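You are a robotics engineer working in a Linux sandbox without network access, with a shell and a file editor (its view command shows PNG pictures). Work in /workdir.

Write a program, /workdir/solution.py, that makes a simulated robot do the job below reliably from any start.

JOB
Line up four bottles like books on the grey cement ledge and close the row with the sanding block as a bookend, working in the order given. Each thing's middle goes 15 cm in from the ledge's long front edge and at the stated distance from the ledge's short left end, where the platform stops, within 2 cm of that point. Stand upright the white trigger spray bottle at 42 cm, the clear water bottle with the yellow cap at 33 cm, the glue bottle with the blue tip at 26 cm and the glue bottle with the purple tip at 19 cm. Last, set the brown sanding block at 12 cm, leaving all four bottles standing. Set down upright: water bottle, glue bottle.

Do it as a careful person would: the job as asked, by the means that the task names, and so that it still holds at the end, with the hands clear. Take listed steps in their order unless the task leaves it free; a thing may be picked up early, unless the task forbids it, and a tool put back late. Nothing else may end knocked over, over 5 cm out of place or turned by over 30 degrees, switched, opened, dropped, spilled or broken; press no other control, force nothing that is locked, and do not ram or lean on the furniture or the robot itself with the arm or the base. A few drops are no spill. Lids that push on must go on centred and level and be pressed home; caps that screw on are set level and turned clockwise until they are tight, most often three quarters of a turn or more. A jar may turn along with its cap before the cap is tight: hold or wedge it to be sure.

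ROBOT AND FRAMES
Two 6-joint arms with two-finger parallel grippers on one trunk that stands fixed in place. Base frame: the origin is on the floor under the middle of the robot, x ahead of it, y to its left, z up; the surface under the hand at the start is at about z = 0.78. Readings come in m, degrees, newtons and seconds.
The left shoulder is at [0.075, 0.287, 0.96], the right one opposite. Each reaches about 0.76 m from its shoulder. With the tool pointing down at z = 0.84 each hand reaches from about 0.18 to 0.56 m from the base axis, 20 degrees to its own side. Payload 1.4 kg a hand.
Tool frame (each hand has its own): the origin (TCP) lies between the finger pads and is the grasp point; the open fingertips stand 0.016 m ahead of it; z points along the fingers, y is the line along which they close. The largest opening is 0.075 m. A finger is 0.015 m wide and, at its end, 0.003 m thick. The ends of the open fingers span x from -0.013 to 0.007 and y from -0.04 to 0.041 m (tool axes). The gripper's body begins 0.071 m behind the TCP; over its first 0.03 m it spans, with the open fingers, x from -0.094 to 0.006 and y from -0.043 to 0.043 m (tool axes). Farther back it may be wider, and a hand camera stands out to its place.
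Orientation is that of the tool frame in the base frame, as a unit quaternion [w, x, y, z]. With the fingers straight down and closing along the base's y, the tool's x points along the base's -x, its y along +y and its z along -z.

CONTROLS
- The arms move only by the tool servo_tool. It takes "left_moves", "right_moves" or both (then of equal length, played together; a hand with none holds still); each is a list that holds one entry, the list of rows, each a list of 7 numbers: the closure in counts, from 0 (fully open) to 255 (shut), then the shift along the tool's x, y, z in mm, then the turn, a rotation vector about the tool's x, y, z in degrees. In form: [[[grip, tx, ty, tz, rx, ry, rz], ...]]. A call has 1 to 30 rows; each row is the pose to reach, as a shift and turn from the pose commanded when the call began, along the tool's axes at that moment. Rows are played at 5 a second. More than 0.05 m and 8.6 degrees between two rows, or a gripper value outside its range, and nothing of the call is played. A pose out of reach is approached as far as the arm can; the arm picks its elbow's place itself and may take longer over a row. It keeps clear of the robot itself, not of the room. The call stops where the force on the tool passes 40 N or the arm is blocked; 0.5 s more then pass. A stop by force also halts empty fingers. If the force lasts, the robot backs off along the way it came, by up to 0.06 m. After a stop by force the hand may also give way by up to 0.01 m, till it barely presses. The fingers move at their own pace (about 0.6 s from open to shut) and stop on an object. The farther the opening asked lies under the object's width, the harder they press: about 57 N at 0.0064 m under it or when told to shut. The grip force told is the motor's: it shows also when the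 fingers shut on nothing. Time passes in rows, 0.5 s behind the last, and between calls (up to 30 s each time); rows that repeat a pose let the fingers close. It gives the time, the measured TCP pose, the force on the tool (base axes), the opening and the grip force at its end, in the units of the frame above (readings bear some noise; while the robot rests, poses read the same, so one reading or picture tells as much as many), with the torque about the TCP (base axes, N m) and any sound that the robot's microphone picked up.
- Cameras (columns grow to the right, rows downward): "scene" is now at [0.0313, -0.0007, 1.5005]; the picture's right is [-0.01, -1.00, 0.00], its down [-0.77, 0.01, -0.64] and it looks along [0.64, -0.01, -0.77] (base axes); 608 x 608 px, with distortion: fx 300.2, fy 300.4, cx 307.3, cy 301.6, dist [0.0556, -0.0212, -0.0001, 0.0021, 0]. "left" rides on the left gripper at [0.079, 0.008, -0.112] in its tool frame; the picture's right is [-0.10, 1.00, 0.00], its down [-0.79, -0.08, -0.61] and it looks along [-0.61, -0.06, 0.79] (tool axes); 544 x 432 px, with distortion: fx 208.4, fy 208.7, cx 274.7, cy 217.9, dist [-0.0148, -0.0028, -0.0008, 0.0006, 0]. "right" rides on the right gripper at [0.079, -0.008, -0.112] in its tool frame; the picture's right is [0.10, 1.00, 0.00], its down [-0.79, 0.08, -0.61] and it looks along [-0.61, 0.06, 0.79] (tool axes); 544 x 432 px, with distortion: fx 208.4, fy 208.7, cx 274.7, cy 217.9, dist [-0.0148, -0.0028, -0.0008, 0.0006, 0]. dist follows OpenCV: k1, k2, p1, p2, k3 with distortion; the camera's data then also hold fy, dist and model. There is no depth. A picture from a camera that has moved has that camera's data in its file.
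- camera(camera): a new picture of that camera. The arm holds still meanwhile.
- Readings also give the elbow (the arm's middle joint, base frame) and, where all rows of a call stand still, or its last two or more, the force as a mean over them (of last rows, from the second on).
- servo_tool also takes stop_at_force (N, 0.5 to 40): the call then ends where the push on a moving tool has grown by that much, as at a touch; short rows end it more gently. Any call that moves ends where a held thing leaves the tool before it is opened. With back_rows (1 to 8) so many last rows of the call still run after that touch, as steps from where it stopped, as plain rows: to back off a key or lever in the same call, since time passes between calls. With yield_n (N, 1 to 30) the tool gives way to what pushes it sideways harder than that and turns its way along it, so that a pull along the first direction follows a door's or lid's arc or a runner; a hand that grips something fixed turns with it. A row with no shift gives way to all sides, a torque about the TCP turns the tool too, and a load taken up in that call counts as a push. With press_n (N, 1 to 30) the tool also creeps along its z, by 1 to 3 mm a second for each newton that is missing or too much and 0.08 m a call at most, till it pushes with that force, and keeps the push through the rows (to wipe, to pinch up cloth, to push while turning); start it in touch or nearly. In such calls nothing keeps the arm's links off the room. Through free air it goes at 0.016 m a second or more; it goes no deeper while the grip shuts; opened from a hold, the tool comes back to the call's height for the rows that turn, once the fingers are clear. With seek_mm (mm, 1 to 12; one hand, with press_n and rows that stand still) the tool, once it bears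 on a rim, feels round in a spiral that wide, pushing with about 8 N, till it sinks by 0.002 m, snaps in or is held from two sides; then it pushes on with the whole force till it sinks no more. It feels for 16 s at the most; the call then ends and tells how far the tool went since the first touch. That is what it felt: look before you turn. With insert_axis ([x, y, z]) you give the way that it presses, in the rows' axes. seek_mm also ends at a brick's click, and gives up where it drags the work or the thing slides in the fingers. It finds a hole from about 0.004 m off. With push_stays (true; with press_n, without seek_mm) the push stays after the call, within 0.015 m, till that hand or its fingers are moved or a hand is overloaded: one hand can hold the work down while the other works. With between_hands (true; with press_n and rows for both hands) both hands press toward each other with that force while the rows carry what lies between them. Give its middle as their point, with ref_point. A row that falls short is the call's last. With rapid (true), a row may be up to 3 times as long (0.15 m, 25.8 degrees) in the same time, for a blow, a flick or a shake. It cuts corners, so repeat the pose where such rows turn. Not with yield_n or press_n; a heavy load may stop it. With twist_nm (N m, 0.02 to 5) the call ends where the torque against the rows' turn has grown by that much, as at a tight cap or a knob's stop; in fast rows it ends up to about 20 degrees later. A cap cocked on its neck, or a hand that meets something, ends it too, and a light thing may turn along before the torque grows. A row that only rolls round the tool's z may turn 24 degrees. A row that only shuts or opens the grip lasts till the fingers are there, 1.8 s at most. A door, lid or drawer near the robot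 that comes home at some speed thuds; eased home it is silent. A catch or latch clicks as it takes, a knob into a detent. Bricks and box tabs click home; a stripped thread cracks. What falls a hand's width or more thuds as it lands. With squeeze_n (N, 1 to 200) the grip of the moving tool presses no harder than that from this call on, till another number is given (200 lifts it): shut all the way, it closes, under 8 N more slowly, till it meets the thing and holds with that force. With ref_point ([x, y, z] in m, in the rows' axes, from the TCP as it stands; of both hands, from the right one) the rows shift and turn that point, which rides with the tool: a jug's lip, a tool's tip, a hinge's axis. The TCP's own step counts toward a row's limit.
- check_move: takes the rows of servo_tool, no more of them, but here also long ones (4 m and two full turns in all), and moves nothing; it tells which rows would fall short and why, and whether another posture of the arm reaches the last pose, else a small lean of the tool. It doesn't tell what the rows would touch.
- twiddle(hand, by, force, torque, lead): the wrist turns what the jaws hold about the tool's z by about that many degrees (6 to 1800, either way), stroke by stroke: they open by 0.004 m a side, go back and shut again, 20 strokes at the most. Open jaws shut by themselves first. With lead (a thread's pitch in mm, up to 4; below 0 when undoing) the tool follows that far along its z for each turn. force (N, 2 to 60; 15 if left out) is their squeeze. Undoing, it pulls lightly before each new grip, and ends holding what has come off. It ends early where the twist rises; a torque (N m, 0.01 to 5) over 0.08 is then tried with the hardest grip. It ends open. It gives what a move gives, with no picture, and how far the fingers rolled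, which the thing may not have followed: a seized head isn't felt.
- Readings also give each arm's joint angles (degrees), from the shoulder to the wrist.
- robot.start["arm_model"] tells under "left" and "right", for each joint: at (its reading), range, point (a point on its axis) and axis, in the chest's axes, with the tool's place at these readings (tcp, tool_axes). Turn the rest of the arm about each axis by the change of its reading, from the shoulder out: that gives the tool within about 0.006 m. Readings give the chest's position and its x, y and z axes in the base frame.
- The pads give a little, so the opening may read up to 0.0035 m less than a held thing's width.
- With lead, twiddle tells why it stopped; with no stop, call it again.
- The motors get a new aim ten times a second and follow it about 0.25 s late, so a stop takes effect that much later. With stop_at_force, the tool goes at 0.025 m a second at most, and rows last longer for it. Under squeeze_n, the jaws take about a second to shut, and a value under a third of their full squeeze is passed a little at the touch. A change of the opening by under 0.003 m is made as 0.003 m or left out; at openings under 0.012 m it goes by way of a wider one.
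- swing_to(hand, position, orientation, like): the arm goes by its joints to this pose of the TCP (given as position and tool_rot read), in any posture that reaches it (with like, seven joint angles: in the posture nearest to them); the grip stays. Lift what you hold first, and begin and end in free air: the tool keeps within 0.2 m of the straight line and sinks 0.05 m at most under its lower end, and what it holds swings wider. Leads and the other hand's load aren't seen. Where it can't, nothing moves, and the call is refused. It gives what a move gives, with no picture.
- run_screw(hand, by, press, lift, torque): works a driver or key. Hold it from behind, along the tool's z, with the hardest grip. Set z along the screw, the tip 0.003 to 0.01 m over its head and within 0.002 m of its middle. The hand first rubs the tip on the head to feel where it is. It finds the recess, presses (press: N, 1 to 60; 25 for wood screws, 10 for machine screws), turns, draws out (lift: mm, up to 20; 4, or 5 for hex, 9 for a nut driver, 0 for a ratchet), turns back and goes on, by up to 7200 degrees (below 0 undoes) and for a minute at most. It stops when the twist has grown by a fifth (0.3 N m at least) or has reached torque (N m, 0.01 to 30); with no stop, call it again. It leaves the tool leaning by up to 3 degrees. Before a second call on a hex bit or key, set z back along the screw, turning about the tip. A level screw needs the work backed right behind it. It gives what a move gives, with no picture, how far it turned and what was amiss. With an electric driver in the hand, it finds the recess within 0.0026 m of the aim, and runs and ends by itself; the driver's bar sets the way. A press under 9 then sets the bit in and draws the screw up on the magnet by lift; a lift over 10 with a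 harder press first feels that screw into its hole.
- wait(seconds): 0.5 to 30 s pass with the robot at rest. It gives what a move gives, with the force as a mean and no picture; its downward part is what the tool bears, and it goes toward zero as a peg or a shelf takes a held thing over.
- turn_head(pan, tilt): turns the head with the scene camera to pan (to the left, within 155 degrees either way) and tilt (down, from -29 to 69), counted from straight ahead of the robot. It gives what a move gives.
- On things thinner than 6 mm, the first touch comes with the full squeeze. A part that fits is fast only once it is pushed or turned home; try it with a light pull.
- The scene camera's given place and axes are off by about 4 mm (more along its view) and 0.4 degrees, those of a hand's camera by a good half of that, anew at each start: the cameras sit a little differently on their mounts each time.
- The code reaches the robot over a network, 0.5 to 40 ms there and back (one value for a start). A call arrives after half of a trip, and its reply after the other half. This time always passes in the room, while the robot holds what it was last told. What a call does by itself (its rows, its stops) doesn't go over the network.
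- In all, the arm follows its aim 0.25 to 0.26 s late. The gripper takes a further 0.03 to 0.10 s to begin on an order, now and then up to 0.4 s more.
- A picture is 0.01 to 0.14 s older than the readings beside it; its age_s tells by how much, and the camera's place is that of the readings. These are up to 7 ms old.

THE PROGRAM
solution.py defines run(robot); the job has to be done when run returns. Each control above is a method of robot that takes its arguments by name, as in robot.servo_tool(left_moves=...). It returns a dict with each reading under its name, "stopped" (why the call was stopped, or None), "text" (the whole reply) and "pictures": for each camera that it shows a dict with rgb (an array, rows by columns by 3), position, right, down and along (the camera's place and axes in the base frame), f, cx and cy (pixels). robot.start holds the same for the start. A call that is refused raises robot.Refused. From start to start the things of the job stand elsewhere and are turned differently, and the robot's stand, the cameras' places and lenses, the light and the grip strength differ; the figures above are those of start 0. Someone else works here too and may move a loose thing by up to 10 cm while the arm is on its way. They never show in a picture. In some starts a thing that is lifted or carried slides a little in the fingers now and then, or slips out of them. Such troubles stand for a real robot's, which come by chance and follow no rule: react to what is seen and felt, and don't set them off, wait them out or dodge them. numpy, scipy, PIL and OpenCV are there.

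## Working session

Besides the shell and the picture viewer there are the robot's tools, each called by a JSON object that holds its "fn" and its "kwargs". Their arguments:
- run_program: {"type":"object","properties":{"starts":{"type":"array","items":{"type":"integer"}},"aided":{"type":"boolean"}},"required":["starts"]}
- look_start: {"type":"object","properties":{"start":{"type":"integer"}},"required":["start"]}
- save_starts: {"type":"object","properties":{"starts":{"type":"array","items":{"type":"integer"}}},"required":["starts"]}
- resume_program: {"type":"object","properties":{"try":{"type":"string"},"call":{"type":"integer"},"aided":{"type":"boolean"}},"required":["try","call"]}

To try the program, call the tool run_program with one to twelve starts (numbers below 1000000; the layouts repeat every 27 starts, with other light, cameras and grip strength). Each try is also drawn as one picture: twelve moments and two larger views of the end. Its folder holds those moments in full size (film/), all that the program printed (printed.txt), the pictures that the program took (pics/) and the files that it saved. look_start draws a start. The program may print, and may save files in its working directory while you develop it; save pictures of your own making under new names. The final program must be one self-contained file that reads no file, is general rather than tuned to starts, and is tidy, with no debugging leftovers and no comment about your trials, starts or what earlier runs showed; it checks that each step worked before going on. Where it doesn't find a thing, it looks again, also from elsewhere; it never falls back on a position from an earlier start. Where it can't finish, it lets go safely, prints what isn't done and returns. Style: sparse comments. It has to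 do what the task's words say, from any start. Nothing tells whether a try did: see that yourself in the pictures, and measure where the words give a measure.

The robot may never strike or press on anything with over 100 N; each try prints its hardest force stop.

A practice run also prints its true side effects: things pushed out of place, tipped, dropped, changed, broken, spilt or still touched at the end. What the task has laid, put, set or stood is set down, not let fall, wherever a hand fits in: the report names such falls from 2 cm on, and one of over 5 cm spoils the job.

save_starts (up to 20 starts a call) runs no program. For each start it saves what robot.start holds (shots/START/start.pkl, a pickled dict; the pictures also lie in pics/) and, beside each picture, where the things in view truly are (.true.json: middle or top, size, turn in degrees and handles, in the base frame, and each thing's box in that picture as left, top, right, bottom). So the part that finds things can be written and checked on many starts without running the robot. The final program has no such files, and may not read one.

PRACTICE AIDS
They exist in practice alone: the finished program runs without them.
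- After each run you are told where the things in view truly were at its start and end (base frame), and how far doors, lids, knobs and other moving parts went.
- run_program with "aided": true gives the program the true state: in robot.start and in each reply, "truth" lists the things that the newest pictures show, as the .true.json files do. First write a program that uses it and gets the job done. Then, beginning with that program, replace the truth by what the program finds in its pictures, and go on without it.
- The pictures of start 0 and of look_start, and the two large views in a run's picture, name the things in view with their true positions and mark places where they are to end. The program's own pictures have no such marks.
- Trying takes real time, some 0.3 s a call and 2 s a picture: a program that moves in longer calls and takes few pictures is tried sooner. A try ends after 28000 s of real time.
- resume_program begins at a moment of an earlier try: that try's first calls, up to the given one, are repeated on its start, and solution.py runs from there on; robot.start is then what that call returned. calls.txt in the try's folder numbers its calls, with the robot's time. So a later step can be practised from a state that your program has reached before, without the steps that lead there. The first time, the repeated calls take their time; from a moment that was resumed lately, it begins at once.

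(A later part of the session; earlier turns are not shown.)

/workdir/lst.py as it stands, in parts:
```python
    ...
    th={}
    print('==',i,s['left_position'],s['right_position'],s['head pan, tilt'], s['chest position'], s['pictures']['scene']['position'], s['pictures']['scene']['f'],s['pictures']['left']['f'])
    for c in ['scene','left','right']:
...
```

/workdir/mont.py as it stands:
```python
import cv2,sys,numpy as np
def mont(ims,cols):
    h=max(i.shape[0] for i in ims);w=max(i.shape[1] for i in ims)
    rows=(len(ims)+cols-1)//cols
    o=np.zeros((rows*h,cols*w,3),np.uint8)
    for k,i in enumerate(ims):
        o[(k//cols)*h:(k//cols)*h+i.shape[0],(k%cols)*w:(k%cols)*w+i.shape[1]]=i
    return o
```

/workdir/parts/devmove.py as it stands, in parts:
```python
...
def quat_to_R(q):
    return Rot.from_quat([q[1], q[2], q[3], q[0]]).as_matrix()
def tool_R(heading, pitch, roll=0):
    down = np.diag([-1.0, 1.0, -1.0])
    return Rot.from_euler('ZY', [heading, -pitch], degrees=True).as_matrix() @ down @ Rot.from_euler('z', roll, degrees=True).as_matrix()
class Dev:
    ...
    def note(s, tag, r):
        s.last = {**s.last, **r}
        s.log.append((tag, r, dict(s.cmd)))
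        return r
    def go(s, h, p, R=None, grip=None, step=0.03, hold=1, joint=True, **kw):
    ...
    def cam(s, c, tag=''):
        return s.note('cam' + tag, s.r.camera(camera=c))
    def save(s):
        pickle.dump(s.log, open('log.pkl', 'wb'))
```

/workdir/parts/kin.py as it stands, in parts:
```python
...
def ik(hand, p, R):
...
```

View /workdir/v/a.png

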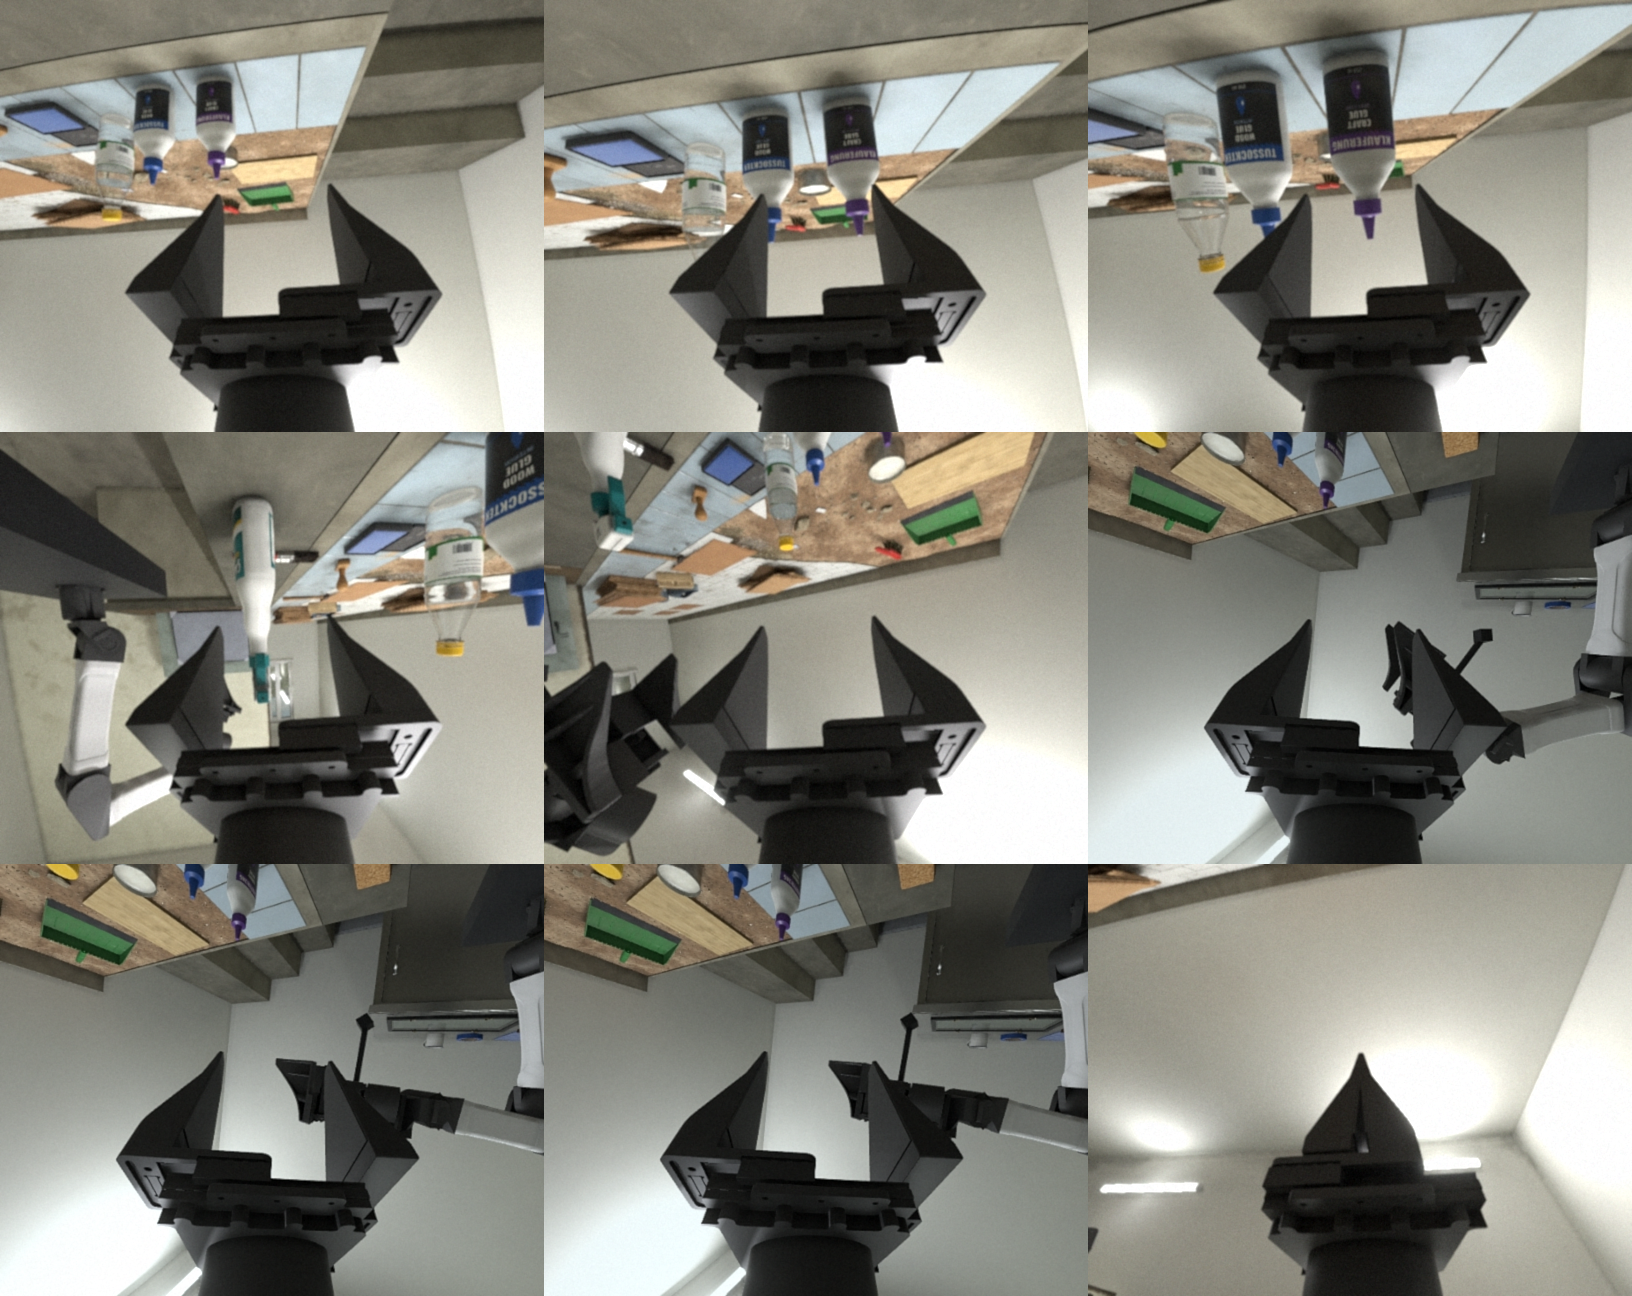

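View /workdir/v/b.png

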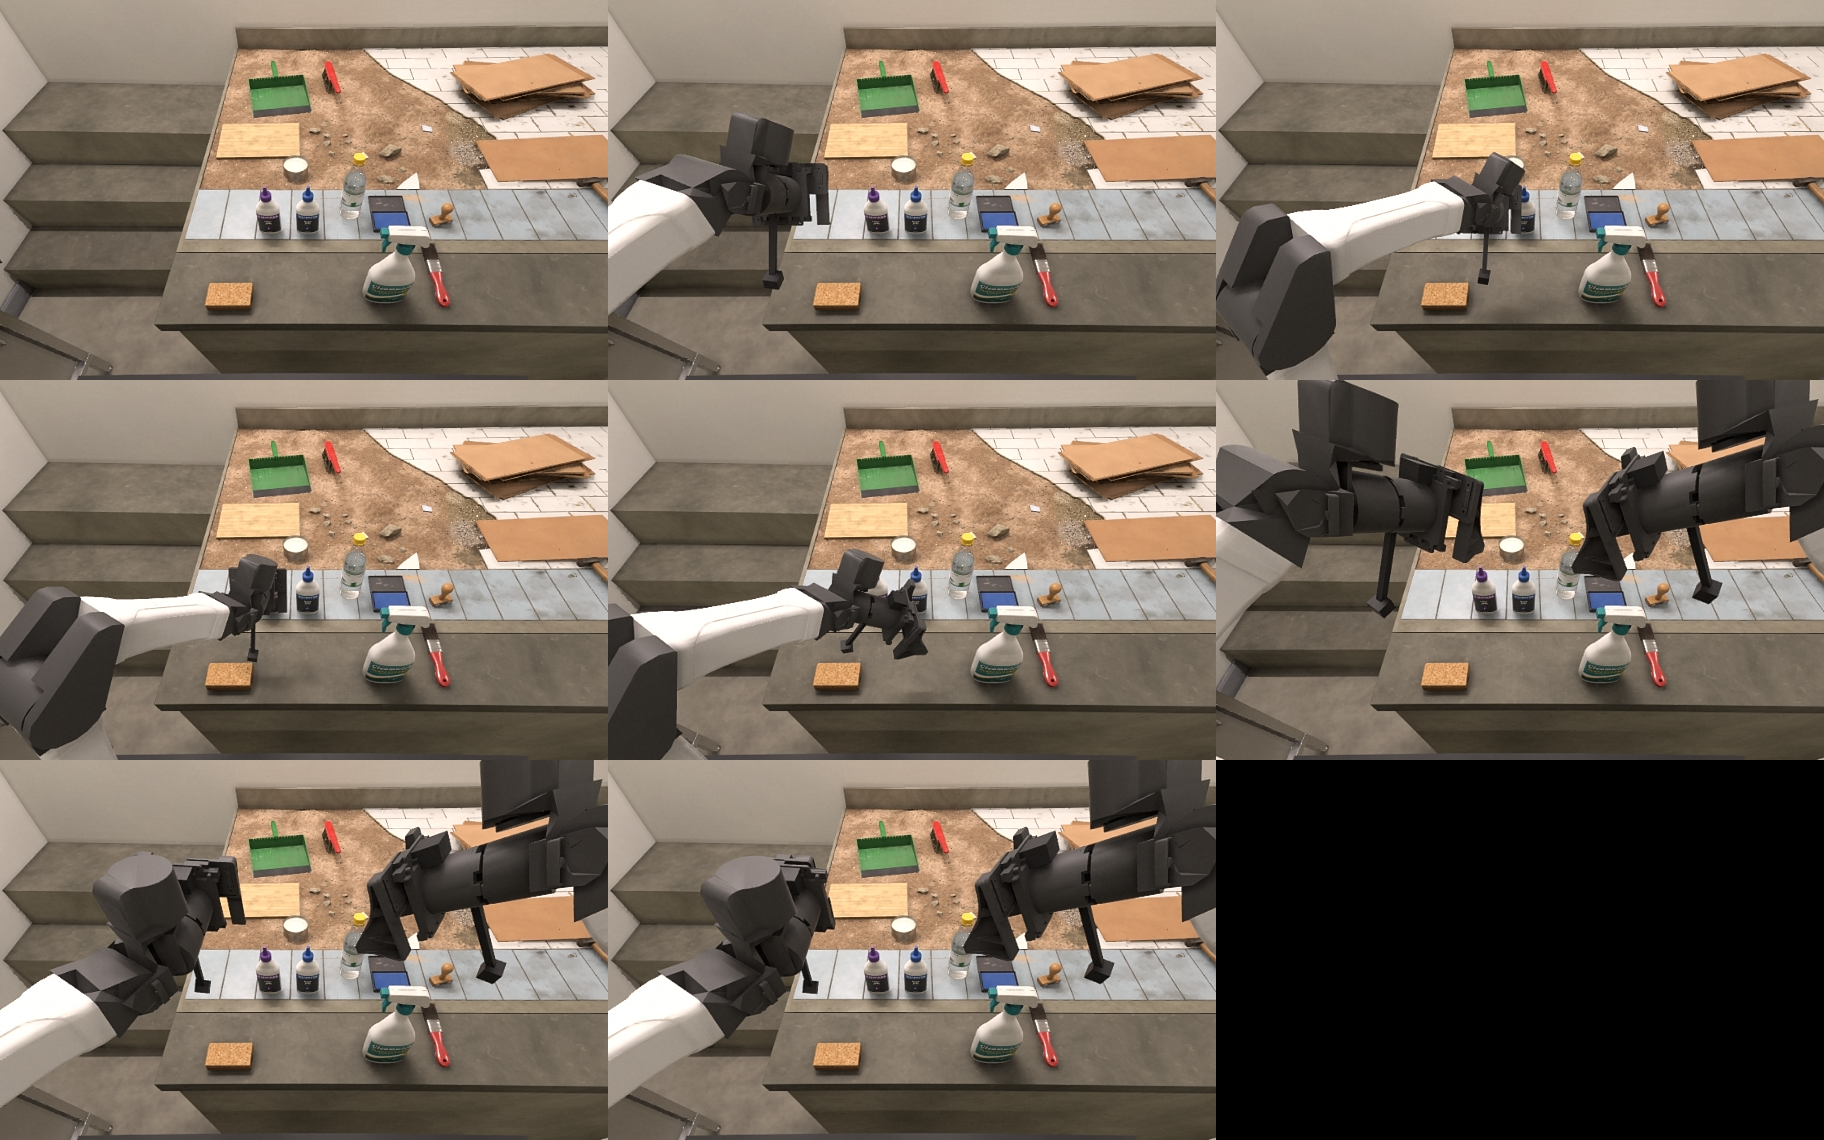

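```bash
cd /workdir; cat > parts/cam.py <<'E'
import cv2
class Cam:
    def __init__(self, pic):
        self.rgb = np.asarray(pic['rgb']) if 'rgb' in pic else None
        self.p = np.array(pic['position'], float)
        u, _, vt = np.linalg.svd(np.array([pic['right'], pic['down'], pic['along']], float).T)
        self.R = u @ vt
        self.f = np.array([pic['f'], pic.get('fy', pic['f'])], float)
        self.c = np.array([pic['cx'], pic['cy']], float)
        self.dist = np.array(pic.get('dist', [0] * 5), float)
    def project(self, P):
        q = (np.asarray(P, float) - self.p) @ self.R
        z = np.maximum(q[..., 2], 1e-3)
        x, y = q[..., 0] / z, q[..., 1] / z
        k1, k2, p1, p2, k3 = self.dist
        r2 = np.minimum(x * x + y * y, 3.5)
        g = 1 + r2 * (k1 + r2 * (k2 + r2 * k3))
        return np.stack([x * g + 2 * p1 * x * y + p2 * (r2 + 2 * x * x), y * g + p1 * (r2 + 2 * y * y) + 2 * p2 * x * y], -1) * self.f + self.c
    def ray(self, uv):
        uv = np.asarray(uv, float)
        K = np.array([[self.f[0], 0, self.c[0]], [0, self.f[1], self.c[1]], [0, 0, 1]])
        xy = cv2.undistortPoints(uv.reshape(-1, 1, 2), K, self.dist).reshape(uv.shape)
        d = np.concatenate([xy, np.ones_like(xy[..., :1])], -1) @ self.R.T
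        return d / np.linalg.norm(d, axis=-1, keepdims=True)
    def on_plane(self, uv, z):
        d = self.ray(uv)
        return self.p + d * ((z - self.p[2]) / d[..., 2:])
E
cat > dev.py <<'E'
import pickle, json, glob, sys
for f in ['kin','cam','devmove']: exec(open(f'/workdir/parts/{f}.py').read())
from mont import mont
def load(path):
    j=json.load(open(path.replace('.png','.json'))); j['rgb']=cv2.imread(path)[...,::-1].copy(); return Cam(j)
E
cat > t2.py <<'E'
from dev import *
ims=[]
for n in ['007_left','010_left','013_left','016_left']:
    c=load(f'runs/004_start0/pics/{n}.png'); im=cv2.resize(c.rgb[...,::-1],None,fx=1.6,fy=1.6)
    def line(a,b,col):
        p=c.project(np.linspace(a,b,30)); cv2.polylines(im,[((p+.5)*1.6).astype(np.int32)],False,col,1)
    for x,y,h in [(0.646,-0.141,.993),(.58,-.01,.955),(.58,.1,.955),(.371,-.202,1.05)]: line([x,y,.78],[x,y,h],(0,0,255))
    line([.35,.355,.78],[1.5,.355,.78],(0,255,0));line([.29,.355,.78],[.29,-1,.78],(0,255,0))
    ims.append(im)
cv2.imwrite('v/a.png',mont(ims,2))
E
python3 t2.py
cat > exp1.py <<'E'
def run(robot):
    d = Dev(robot)
    try:
        d.go('right', [0.25, -0.52, 1.1], tool_R(-40, 35))
        d.go('left', [0.3, 0.2, 1.2], tool_R(-20, 60))
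        d.note('head', robot.turn_head(pan=0, tilt=15))
        for g in (0, 150, 255):
            d.go('left', [0.34, -0.06, 1.4], tool_R(-90, 90), grip=g, hold=3); d.cam('scene'); d.cam('left')
            d.go('left', [0.34, -0.06, 1.4], tool_R(-90, 90, -90), grip=g, hold=3); d.cam('scene')
            d.go('left', [0.34, -0.06, 1.4], tool_R(-90, 90, 90), grip=g, hold=3); d.cam('scene')
        d.go('left', [0.45, -0.2, 1.4], tool_R(-90, 90), grip=0, hold=3); d.cam('scene')
        d.go('left', [0.45, -0.1, 1.3], tool_R(-60, 60), grip=0, hold=3); d.cam('scene')
    finally:
        d.save()
E
cat parts/kin.py parts/devmove.py exp1.py > solution.py
python3 -c "
from dev import *
for p,R in [([0.34, -0.06, 1.4], tool_R(-90, 90)),([0.34, -0.06, 1.4], tool_R(-90, 90,90)),([0.45, -0.2, 1.4], tool_R(-90, 90)),([0.45, -0.1, 1.3], tool_R(-60, 60))]: print(ik('left',np.array(p),R))
"
```

```text
(array([-3.46472429e+01,  2.69665318e+01,  1.37600000e+01,  4.92734682e+01,
       -5.53527571e+01, -1.80461107e-14]), np.float64(0.543268764104185))
(array([-39.37266826,   7.00504507,  51.89365352,  31.10130141,
       -50.62733174, -90.        ]), np.float64(0.4879898241351507))
(array([-4.05346858e+01,  4.08812107e+01,  1.37600000e+01,  3.53587893e+01,
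       -4.94653142e+01, -1.66717007e-14]), np.float64(0.6404184672463615))
(array([-41.8141184 ,  35.61437218,  13.76      ,  71.91292014,
       -15.68136014,  -9.32783288]), np.float64(0.6149896215943742))
```

View /workdir/v/a.png

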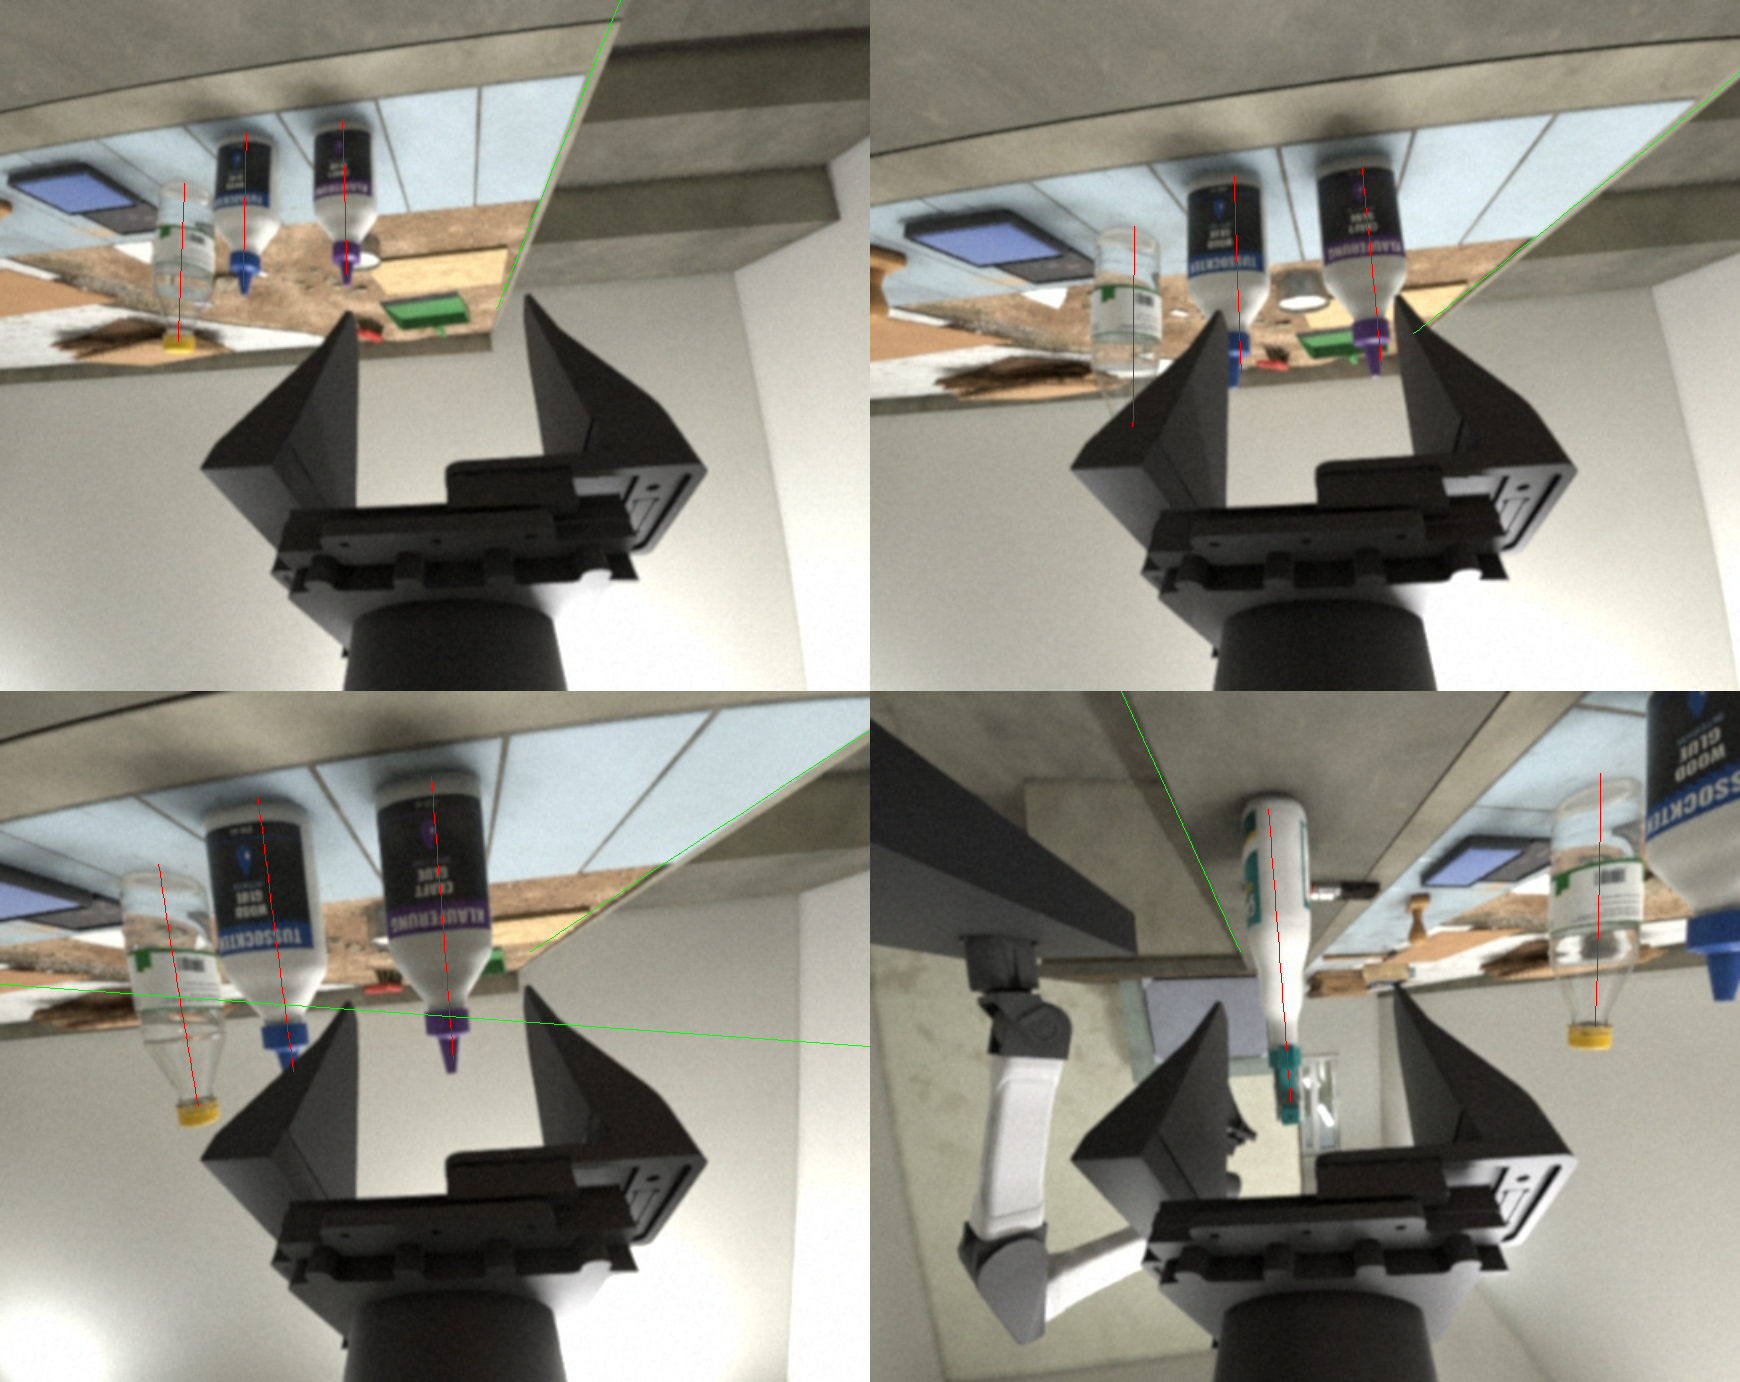

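```bash
cd /workdir; cat > exp1.py <<'E'
def run(robot):
    d = Dev(robot)
    try:
        d.go('right', [0.25, -0.52, 1.1], tool_R(-40, 35))
        d.go('left', [0.3, 0.2, 1.2], tool_R(-20, 60))
        d.note('head', robot.turn_head(pan=0, tilt=25))
        for g in (0, 120, 255):
            for roll in (-30, 60, -112):
                d.go('left', [0.32, -0.07, 1.31], tool_R(-90, 90, roll), grip=g, hold=3); d.cam('scene')
            d.cam('left')
        d.go('left', [0.36, -0.15, 1.26], tool_R(-70, 90, -30), grip=0, hold=3); d.cam('scene')
        d.go('left', [0.36, -0.15, 1.26], tool_R(-70, 90, 60), grip=0, hold=3); d.cam('scene')
    finally:
        d.save()
E
cat parts/kin.py parts/devmove.py exp1.py > solution.py
python3 -c "
from dev import *
for p,R in [([0.32, -0.07, 1.31], tool_R(-90, 90,r)) for r in (-30,60,-112)]+[([0.36, -0.15, 1.26], tool_R(-70, 90,r)) for r in (-30,60)]: print(ik('left',np.array(p),R), R[:,0].round(2))
"
```

```text
(array([-35.80575314,   7.76275753,  65.85352808,  16.38371439,
       -54.19424686,  30.        ]), np.float64(0.4638909327702258)) [-0.5   0.   -0.87]
(array([-42.54625198,  -4.48208885,  82.66924962,  11.81283923,
       -47.45374802, -60.        ]), np.float64(0.4257792672317318)) [ 0.87  0.   -0.5 ]
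(array([-34.06346052,   5.90747943,  81.54490676,   2.54761382,
       -55.93653948, 112.        ]), np.float64(0.4286229261740364)) [-0.93 -0.    0.37]
(array([-47.30825012,  12.22285032,  72.98761267,   4.78953701,
       -22.69174988,  30.        ]), np.float64(0.4488960009057634)) [-0.47 -0.17 -0.87]
(array([-5.59669911e+01,  6.72781322e+00,  8.32939275e+01, -2.17406914e-02,
       -1.40330089e+01, -6.00000000e+01]), np.float64(0.4241816368786486)) [ 0.81  0.3  -0.5 ]
```

{"fn": "run_program", "kwargs": {"starts": [0], "aided": true}}

```text
start 0: the program ran to its end; ended at 55 s after 28 calls; force stops 0; side effects: none; picture: runs/005_start0/film.png
truly, at the start (base frame, m): spray bottle middle [0.371, -0.202, 0.915], turned -90.0 degrees; cement end top [0.51, 0.08, 0.78], turned -90.0 degrees; water bottle middle [0.646, -0.141, 0.886], turned 89.0 degrees; glue bottle middle [0.58, -0.01, 0.867], turned -90.0 degrees; glue bottle middle [0.58, 0.1, 0.867], turned -90.0 degrees; sanding block middle [0.356, 0.185, 0.795], turned -90.0 degrees; spray bottle trigger middle [0.371, -0.165, 1.005], turned to -0.0 degrees (shut 0.0, open 20.0); paint brush middle [0.43, -0.35, 0.788], turned 0.0 degrees; rubber stamp middle [0.61, -0.41, 0.819], turned -75.0 degrees
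truly, at the end (base frame, m): spray bottle middle [0.371, -0.202, 0.915], turned -90.0 degrees; water bottle middle [0.646, -0.141, 0.886], turned 89.0 degrees; glue bottle middle [0.58, -0.01, 0.867], turned -90.0 degrees; sanding block middle [0.356, 0.185, 0.795], turned -90.0 degrees; spray bottle trigger middle [0.371, -0.165, 1.005], turned to -0.0 degrees (shut 0.0, open 20.0); lid middle [0.646, -0.141, 0.99], turned 89.0 degrees; paint brush middle [0.43, -0.35, 0.788], turned 0.0 degrees
truly, parts that move: spray bottle trigger turns from 0 (shut) to 20 (open) degrees: -0 at the start, -0 to -0 on the way, -0 at the end
t=2.4 right to [ 0.25 -0.52  1.1 ] err [-0.4  0.6 -0.9] rot [0.3 0.5 0.5] F [0.6, -1.3, 2.6] M [0.03, 0.11, 0.01] w 0.075 gf 0.1
t=5.1 left to [0.3 0.2 1.2] err [-1.6 -1.3 -0.8] rot [-0.2  0.3 -0.2] F [0.4, -0.7, 2.1] M [-0.03, 0.07, 0.0] w 0.075 gf 0.0
t=10.4 left to [ 0.32 -0.07  1.31] err [0.5 2.3 0.2] rot [0.2 0.1 0.7] F [-2.7, 2.3, -3.5] M [0.02, 0.04, 0.03] w 0.075 gf 0.1
t=14.2 left to [ 0.32 -0.07  1.31] err [ 2.3 -0.7 -2.8] rot [0.3 0.4 0. ] F [-1.0, 1.3, -2.7] M [-0.03, -0.04, -0.01] w 0.075 gf 0.2
t=20.3 left to [ 0.32 -0.07  1.31] err [-2.   0.9  3.1] rot [-0.3 -0.2  0.1] F [-1.3, 0.5, -0.5] M [0.05, 0.01, 0.03] w 0.075 gf 0.0
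t=23.9 left to [ 0.32 -0.07  1.31] err [-0.6  1.8  1.8] rot [-0.   0.  -0.1] F [-2.6, 2.1, -3.8] M [-0.02, -0.02, -0.01] w 0.04 gf 0.0
t=27.7 left to [ 0.32 -0.07  1.31] err [ 1.7 -0.6 -2.5] rot [0.2 0.8 0.1] F [2.4, -0.9, 3.4] M [0.05, 0.06, -0.05] w 0.04 gf 0.0
t=33.9 left to [ 0.32 -0.07  1.31] err [-2.5 -0.1  2.4] rot [-0.2 -0.5  0.2] F [-2.0, 0.3, 0.0] M [0.01, 0.01, 0.04] w 0.04 gf 0.2
t=37.5 left to [ 0.32 -0.07  1.31] err [ 0.9  1.3 -0.6] rot [-0.3  0.4 -0.1] F [-2.2, 2.2, -3.4] M [-0.01, -0.02, 0.01] w 0.0 gf 43.6
t=41.3 left to [ 0.32 -0.07  1.31] err [ 3.2 -1.2 -3.2] rot [ 0.2  0.8 -0.2] F [2.7, -1.4, 2.6] M [0.01, 0.1, -0.07] w 0.0 gf 44.0
t=47.5 left to [ 0.32 -0.07  1.31] err [-1.8  0.1 -0.6] rot [ 0.1 -0.1  0.2] F [-3.2, 0.5, -2.5] M [0.01, 0.0, 0.02] w 0.0 gf 44.2
t=51.3 left to [ 0.36 -0.15  1.26] err [-0.7  2.1  0.4] rot [-0.   0.5 -0.1] F [-1.2, 2.6, -2.3] M [0.02, 0.06, -0.03] w 0.075 gf 0.1
t=55.1 left to [ 0.36 -0.15  1.26] err [ 2.7 -2.4 -3.6] rot [ 0.5  0.9 -0.3] F [3.9, -4.4, 2.7] M [0.05, 0.05, -0.02] w 0.075 gf 0.0
```

```bash
cd /workdir; cat > t3.py <<'E'
from dev import *
log=pickle.load(open('runs/005_start0/log.pkl','rb'))
ims=[];last=None
for tag,r,cmd in log:
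    if 'left_position' in r: last=r
    if 'scene' in r['pictures']:
        c=Cam(r['pictures']['scene']); p=np.array(last['left_position']);R=quat_to_R(last['left_tool_rot'])
        view=(p-c.p)@R; ax=0 if abs(view[0])<abs(view[1]) else 1
        S=2500; a=np.arange(-0.12,0.12,1/S); z=np.arange(-0.27,0.04,1/S)
        Z,A=np.meshgrid(z,a); P=np.zeros(Z.shape+(3,)); P[...,2]=Z; P[...,ax]=A
        if ax==1: P[...,0]=-0.02
        uv=c.project(p+P@R.T).astype(np.float32)
        im=cv2.remap(c.rgb[...,::-1],uv[...,0],uv[...,1],cv2.INTER_CUBIC)
        im=(255*(im/255.)**0.6).astype(np.uint8); o=im.copy()
        for k in range(-26,5,2):
            x=int((k/100+0.27)*S); cv2.line(o,(x,0),(x,999),(0,255,255) if k else (0,0,255),1); cv2.putText(im,str(k),(x,12),0,.4,(0,0,255)); cv2.putText(o,str(k),(x,12),0,.4,(0,0,255))
        for k in range(-10,12,2):
            y=int((k/100+0.12)*S); cv2.line(o,(0,y),(999,y),(0,255,255) if k else (0,0,255),1); cv2.putText(im,'xy'[ax]+str(k),(0,y),0,.4,(0,0,255));cv2.putText(o,'xy'[ax]+str(k),(0,y),0,.4,(0,0,255))
        ims.append(cv2.addWeighted(im,.7,o,.3,0))
cv2.imwrite('v/a.png',mont([ims[i] for i in (0,1,2,4,6,7)],2))
E
python3 t3.py
```

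```text
(no output)
```

View /workdir/v/a.png

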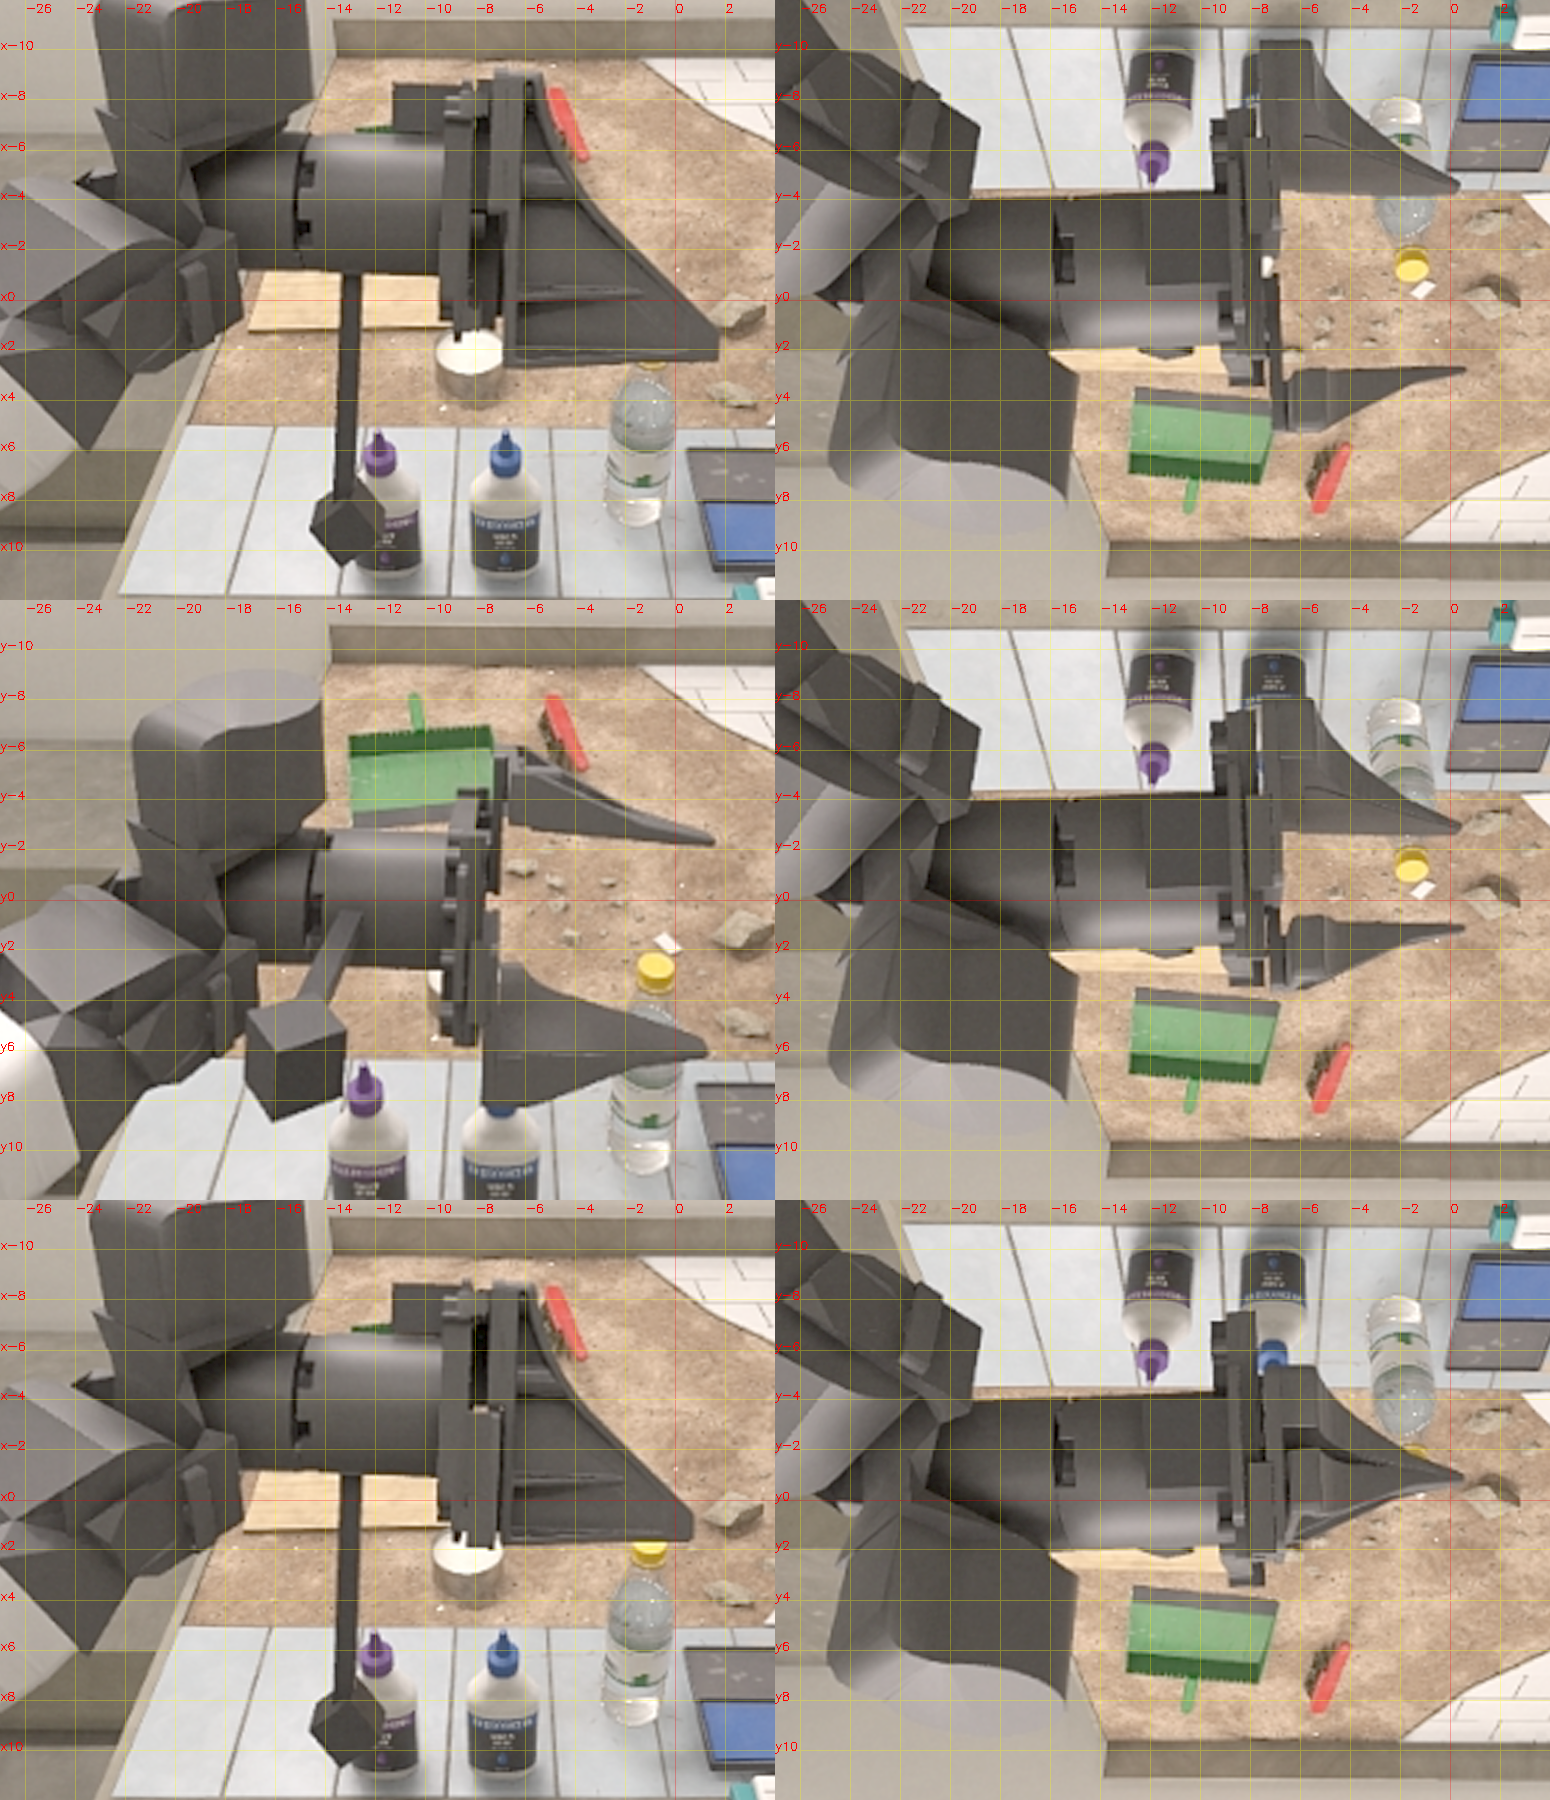

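```bash
cd /workdir; cat > exp1.py <<'E'
def run(robot):
    d = Dev(robot)
    try:
        d.go('left', [0.3, 0.3, 1.1], tool_R(0, 35))
        d.go('right', [0.3, -0.45, 1.1], tool_R(-20, 35))
        d.note('head', robot.turn_head(pan=0, tilt=55)); d.cam('scene')
        d.go('right', [0.38, -0.26, 1.06], tool_R(0, 35)); d.cam('right')
        d.go('right', [0.42, -0.26, 1.06], tool_R(0, 50)); d.cam('right')
        d.go('right', [0.38, -0.42, 1.08], tool_R(30, 40))
        d.go('right', [0.486, -0.40, 1.06], tool_R(90, 35)); d.cam('right')
        d.go('right', [0.38, -0.42, 1.15], tool_R(30, 40))
        d.go('right', [0.47, -0.26, 1.13], tool_R(0, 40)); d.cam('right')
        d.go('right', [0.3, -0.45, 1.15], tool_R(-20, 35))
        d.go('left', [0.45, 0.1, 1.0], tool_R(0, 45)); d.cam('left')
        d.go('left', [0.53, 0.1, 0.96], tool_R(0, 45)); d.cam('left')
        d.go('left', [0.53, -0.01, 0.96], tool_R(0, 45)); d.cam('left')
        d.go('left', [0.53, -0.11, 1.0], tool_R(-15, 55)); d.cam('left')
        d.go('left', [0.45, 0.1, 1.0], tool_R(0, 45))
        d.go('left', [0.412, 0.134, 0.88], tool_R(0, 5)); d.cam('left')
        d.go('left', [0.412, 0.134, 0.86], tool_R(-88, 5)); d.cam('left'); d.cam('scene')
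    finally:
        d.save()
E
cat parts/kin.py parts/devmove.py exp1.py > solution.py
python3 - <<'E'
from dev import *
import re
for m in re.finditer(r"d.go\('(\w+)', (\[.*?\]), (tool_R\(.*?\))",open('exp1.py').read()):
    q,dd=ik(m[1],np.array(eval(m[2])),eval(m[3])); print(m[0],q.round(),round(dd,3))
E
```

```text
d.go('left', [0.3, 0.3, 1.1], tool_R(0, 35) [  0. -23.  99.  70.   0.   0.] 0.381
d.go('right', [0.3, -0.45, 1.1], tool_R(-20, 35) [-35. -14.  93.  67.   9.  12.] 0.398
d.go('right', [0.38, -0.26, 1.06], tool_R(0, 35) [ 9. -9. 99. 56. -5. -7.] 0.38
d.go('right', [0.42, -0.26, 1.06], tool_R(0, 50) [  9. -14. 110.  34.  -7.  -6.] 0.344
d.go('right', [0.38, -0.42, 1.08], tool_R(30, 40) [-31.   3.  82.  73.  34.  55.] 0.428
d.go('right', [0.486, -0.40, 1.06], tool_R(90, 35) [-21.  54.  14. 126.  32. 115.] 0.562
d.go('right', [0.38, -0.42, 1.15], tool_R(30, 40) [-31.  12.  53.  93.  34.  55.] 0.486
d.go('right', [0.47, -0.26, 1.13], tool_R(0, 40) [ 7. 11. 63. 66. -4. -5.] 0.47
d.go('right', [0.3, -0.45, 1.15], tool_R(-20, 35) [-35.  -8.  75.  79.   9.  12.] 0.444
d.go('left', [0.45, 0.1, 1.0], tool_R(0, 45) [-33.  10.  97.  33.  23.  25.] 0.385
d.go('left', [0.53, 0.1, 0.96], tool_R(0, 45) [-28.  25.  86.  27.  19.  20.] 0.417
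d.go('left', [0.53, -0.01, 0.96], tool_R(0, 45) [-39.  42.  60.  41.  26.  30.] 0.475
d.go('left', [0.53, -0.11, 1.0], tool_R(-15, 55) [-46.  50.  43.  37.  25.  19.] 0.499
d.go('left', [0.45, 0.1, 1.0], tool_R(0, 45) [-33.  10.  97.  33.  23.  25.] 0.385
d.go('left', [0.412, 0.134, 0.88], tool_R(0, 5) [-24.  33.  84.  58.   2.  23.] 0.423
d.go('left', [0.412, 0.134, 0.86], tool_R(-88, 5) [-29.  32.  90.  55.  -4. -59.] 0.406
```

```bash
cd /workdir; sed -i "/0.486, -0.40/d; /0.38, -0.42/d" exp1.py; sed -i "s/d.go('right', \[0.47, -0.26, 1.13\]/d.go('right', [0.40, -0.26, 1.13], tool_R(0,40)); d.go('right', [0.47, -0.26, 1.13]/" exp1.py; cat parts/kin.py parts/devmove.py exp1.py > solution.py
```

```text
(no output)
```

{"fn": "run_program", "kwargs": {"starts": [17], "aided": true}}

```text
start 17: the program ran to its end; ended at 30 s after 26 calls; force stops 0; side effects: none; picture: runs/006_start17/film.png
truly, at the start (base frame, m): spray bottle middle [0.486, -0.26, 0.915], turned -90.0 degrees; cement end top [0.56, 0.08, 0.78], turned -90.0 degrees; water bottle middle [0.609, -0.128, 0.886], turned 2.0 degrees; glue bottle middle [0.63, -0.01, 0.867], turned -90.0 degrees; glue bottle middle [0.63, 0.1, 0.867], turned -90.0 degrees; sanding block middle [0.412, 0.134, 0.795], turned -90.0 degrees; spray bottle trigger middle [0.486, -0.223, 1.005], turned to -0.0 degrees (shut 0.0, open 20.0); paint brush middle [0.48, -0.35, 0.788], turned 0.0 degrees; lid middle [0.609, -0.128, 0.99], turned 2.0 degrees; rubber stamp middle [0.66, -0.41, 0.819], turned -75.0 degrees
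truly, at the end (base frame, m): spray bottle middle [0.486, -0.26, 0.915], turned -90.0 degrees; cement end top [0.56, 0.08, 0.78], turned -90.0 degrees; water bottle middle [0.609, -0.128, 0.886], turned 2.0 degrees; glue bottle middle [0.63, -0.01, 0.867], turned -90.0 degrees; glue bottle middle [0.63, 0.1, 0.867], turned -90.0 degrees; sanding block middle [0.412, 0.134, 0.795], turned -90.0 degrees; spray bottle trigger middle [0.486, -0.223, 1.005], turned to -0.0 degrees (shut 0.0, open 20.0); lid middle [0.609, -0.128, 0.99], turned 2.0 degrees; paint brush middle [0.48, -0.35, 0.788], turned 0.0 degrees
truly, parts that move: spray bottle trigger turns from 0 (shut) to 20 (open) degrees: -0 at the start, -0 to -0 on the way, -0 at the end
t=2.0 left to [0.3 0.3 1.1] err [ 1.3 -0.6  1.6] rot [0.1 0.1 0.1] F [0.8, -0.3, -1.4] M [-0.05, -0.03, 0.0] w 0.0751 gf 0.1
t=3.9 right to [ 0.3  -0.45  1.1 ] err [0.5 0.9 0.1] rot [-0.1  0.8  0.5] F [1.6, 0.2, 2.0] M [-0.01, 0.08, 0.0] w 0.0751 gf 0.1
t=7.3 right to [ 0.38 -0.26  1.06] err [-1.  -1.7  3.7] rot [ 0.2 -0.3  0.2] F [-0.7, -0.8, 2.2] M [0.02, 0.04, 0.05] w 0.0751 gf 0.1
t=8.6 right to [ 0.42 -0.26  1.06] err [ 1.7 -0.5 -0.9] rot [ 0.3  0.5 -0. ] F [3.8, 1.4, 2.9] M [-0.01, 0.08, -0.01] w 0.0751 gf 0.0
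t=9.9 right to [ 0.4  -0.26  1.13] err [-0.8 -2.2  0. ] rot [-0.5 -0.2  0.1] F [-1.7, -1.5, -3.2] M [0.01, -0.06, 0.01] w 0.0751 gf 0.0
t=11.2 right to [ 0.47 -0.26  1.13] err [-0.6  0.9  1.6] rot [-0.2 -0.5 -0.2] F [-5.5, -0.9, -5.7] M [0.01, -0.12, -0.02] w 0.0751 gf 0.1
t=14.1 right to [ 0.3  -0.45  1.15] err [ 3.7 -1.8  0.3] rot [-0.4  0.1 -0.3] F [1.5, 0.4, 0.1] M [-0.1, -0.03, -0.07] w 0.0751 gf 0.1
t=17.1 left to [0.45 0.1  1.  ] err [-3.6  2.8 -0.2] rot [ 0.2  1.  -0.3] F [-3.2, 2.0, -0.8] M [0.02, 0.09, -0.08] w 0.0751 gf 0.0
t=18.6 left to [0.53 0.1  0.96] err [-4.4  1.5 -0.9] rot [0.1 0.6 0.1] F [-2.7, 2.1, -0.4] M [0.04, 0.06, 0.05] w 0.0751 gf 0.1
t=20.2 left to [ 0.53 -0.01  0.96] err [-0.5  0.3  3.1] rot [-0.4 -0.  -0.3] F [-4.1, 4.1, -0.2] M [-0.04, 0.04, -0.13] w 0.0751 gf 0.1
t=21.7 left to [ 0.53 -0.11  1.  ] err [-1.7  2.8  2.5] rot [-0.1  0.3  0.7] F [-5.1, 5.5, -2.7] M [0.0, 0.01, 0.02] w 0.0751 gf 0.0
t=24.3 left to [0.45 0.1  1.  ] err [-0.1 -2.4 -1.3] rot [ 0.3 -0.  -0.2] F [3.2, -2.1, 1.7] M [0.04, -0.01, -0.02] w 0.0751 gf 0.1
t=26.2 left to [0.412 0.134 0.88 ] err [-1.1  1.6  2.3] rot [-0.  -0.4  0.1] F [-8.1, 2.8, -1.8] M [0.0, -0.08, 0.06] w 0.0751 gf 0.2
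t=29.5 left to [0.412 0.134 0.86 ] err [1.5 1.2 0.3] rot [ 0.1 -0.1  0.5] F [2.6, -0.9, 0.9] M [0.02, -0.01, 0.04] w 0.0751 gf 0.0
```

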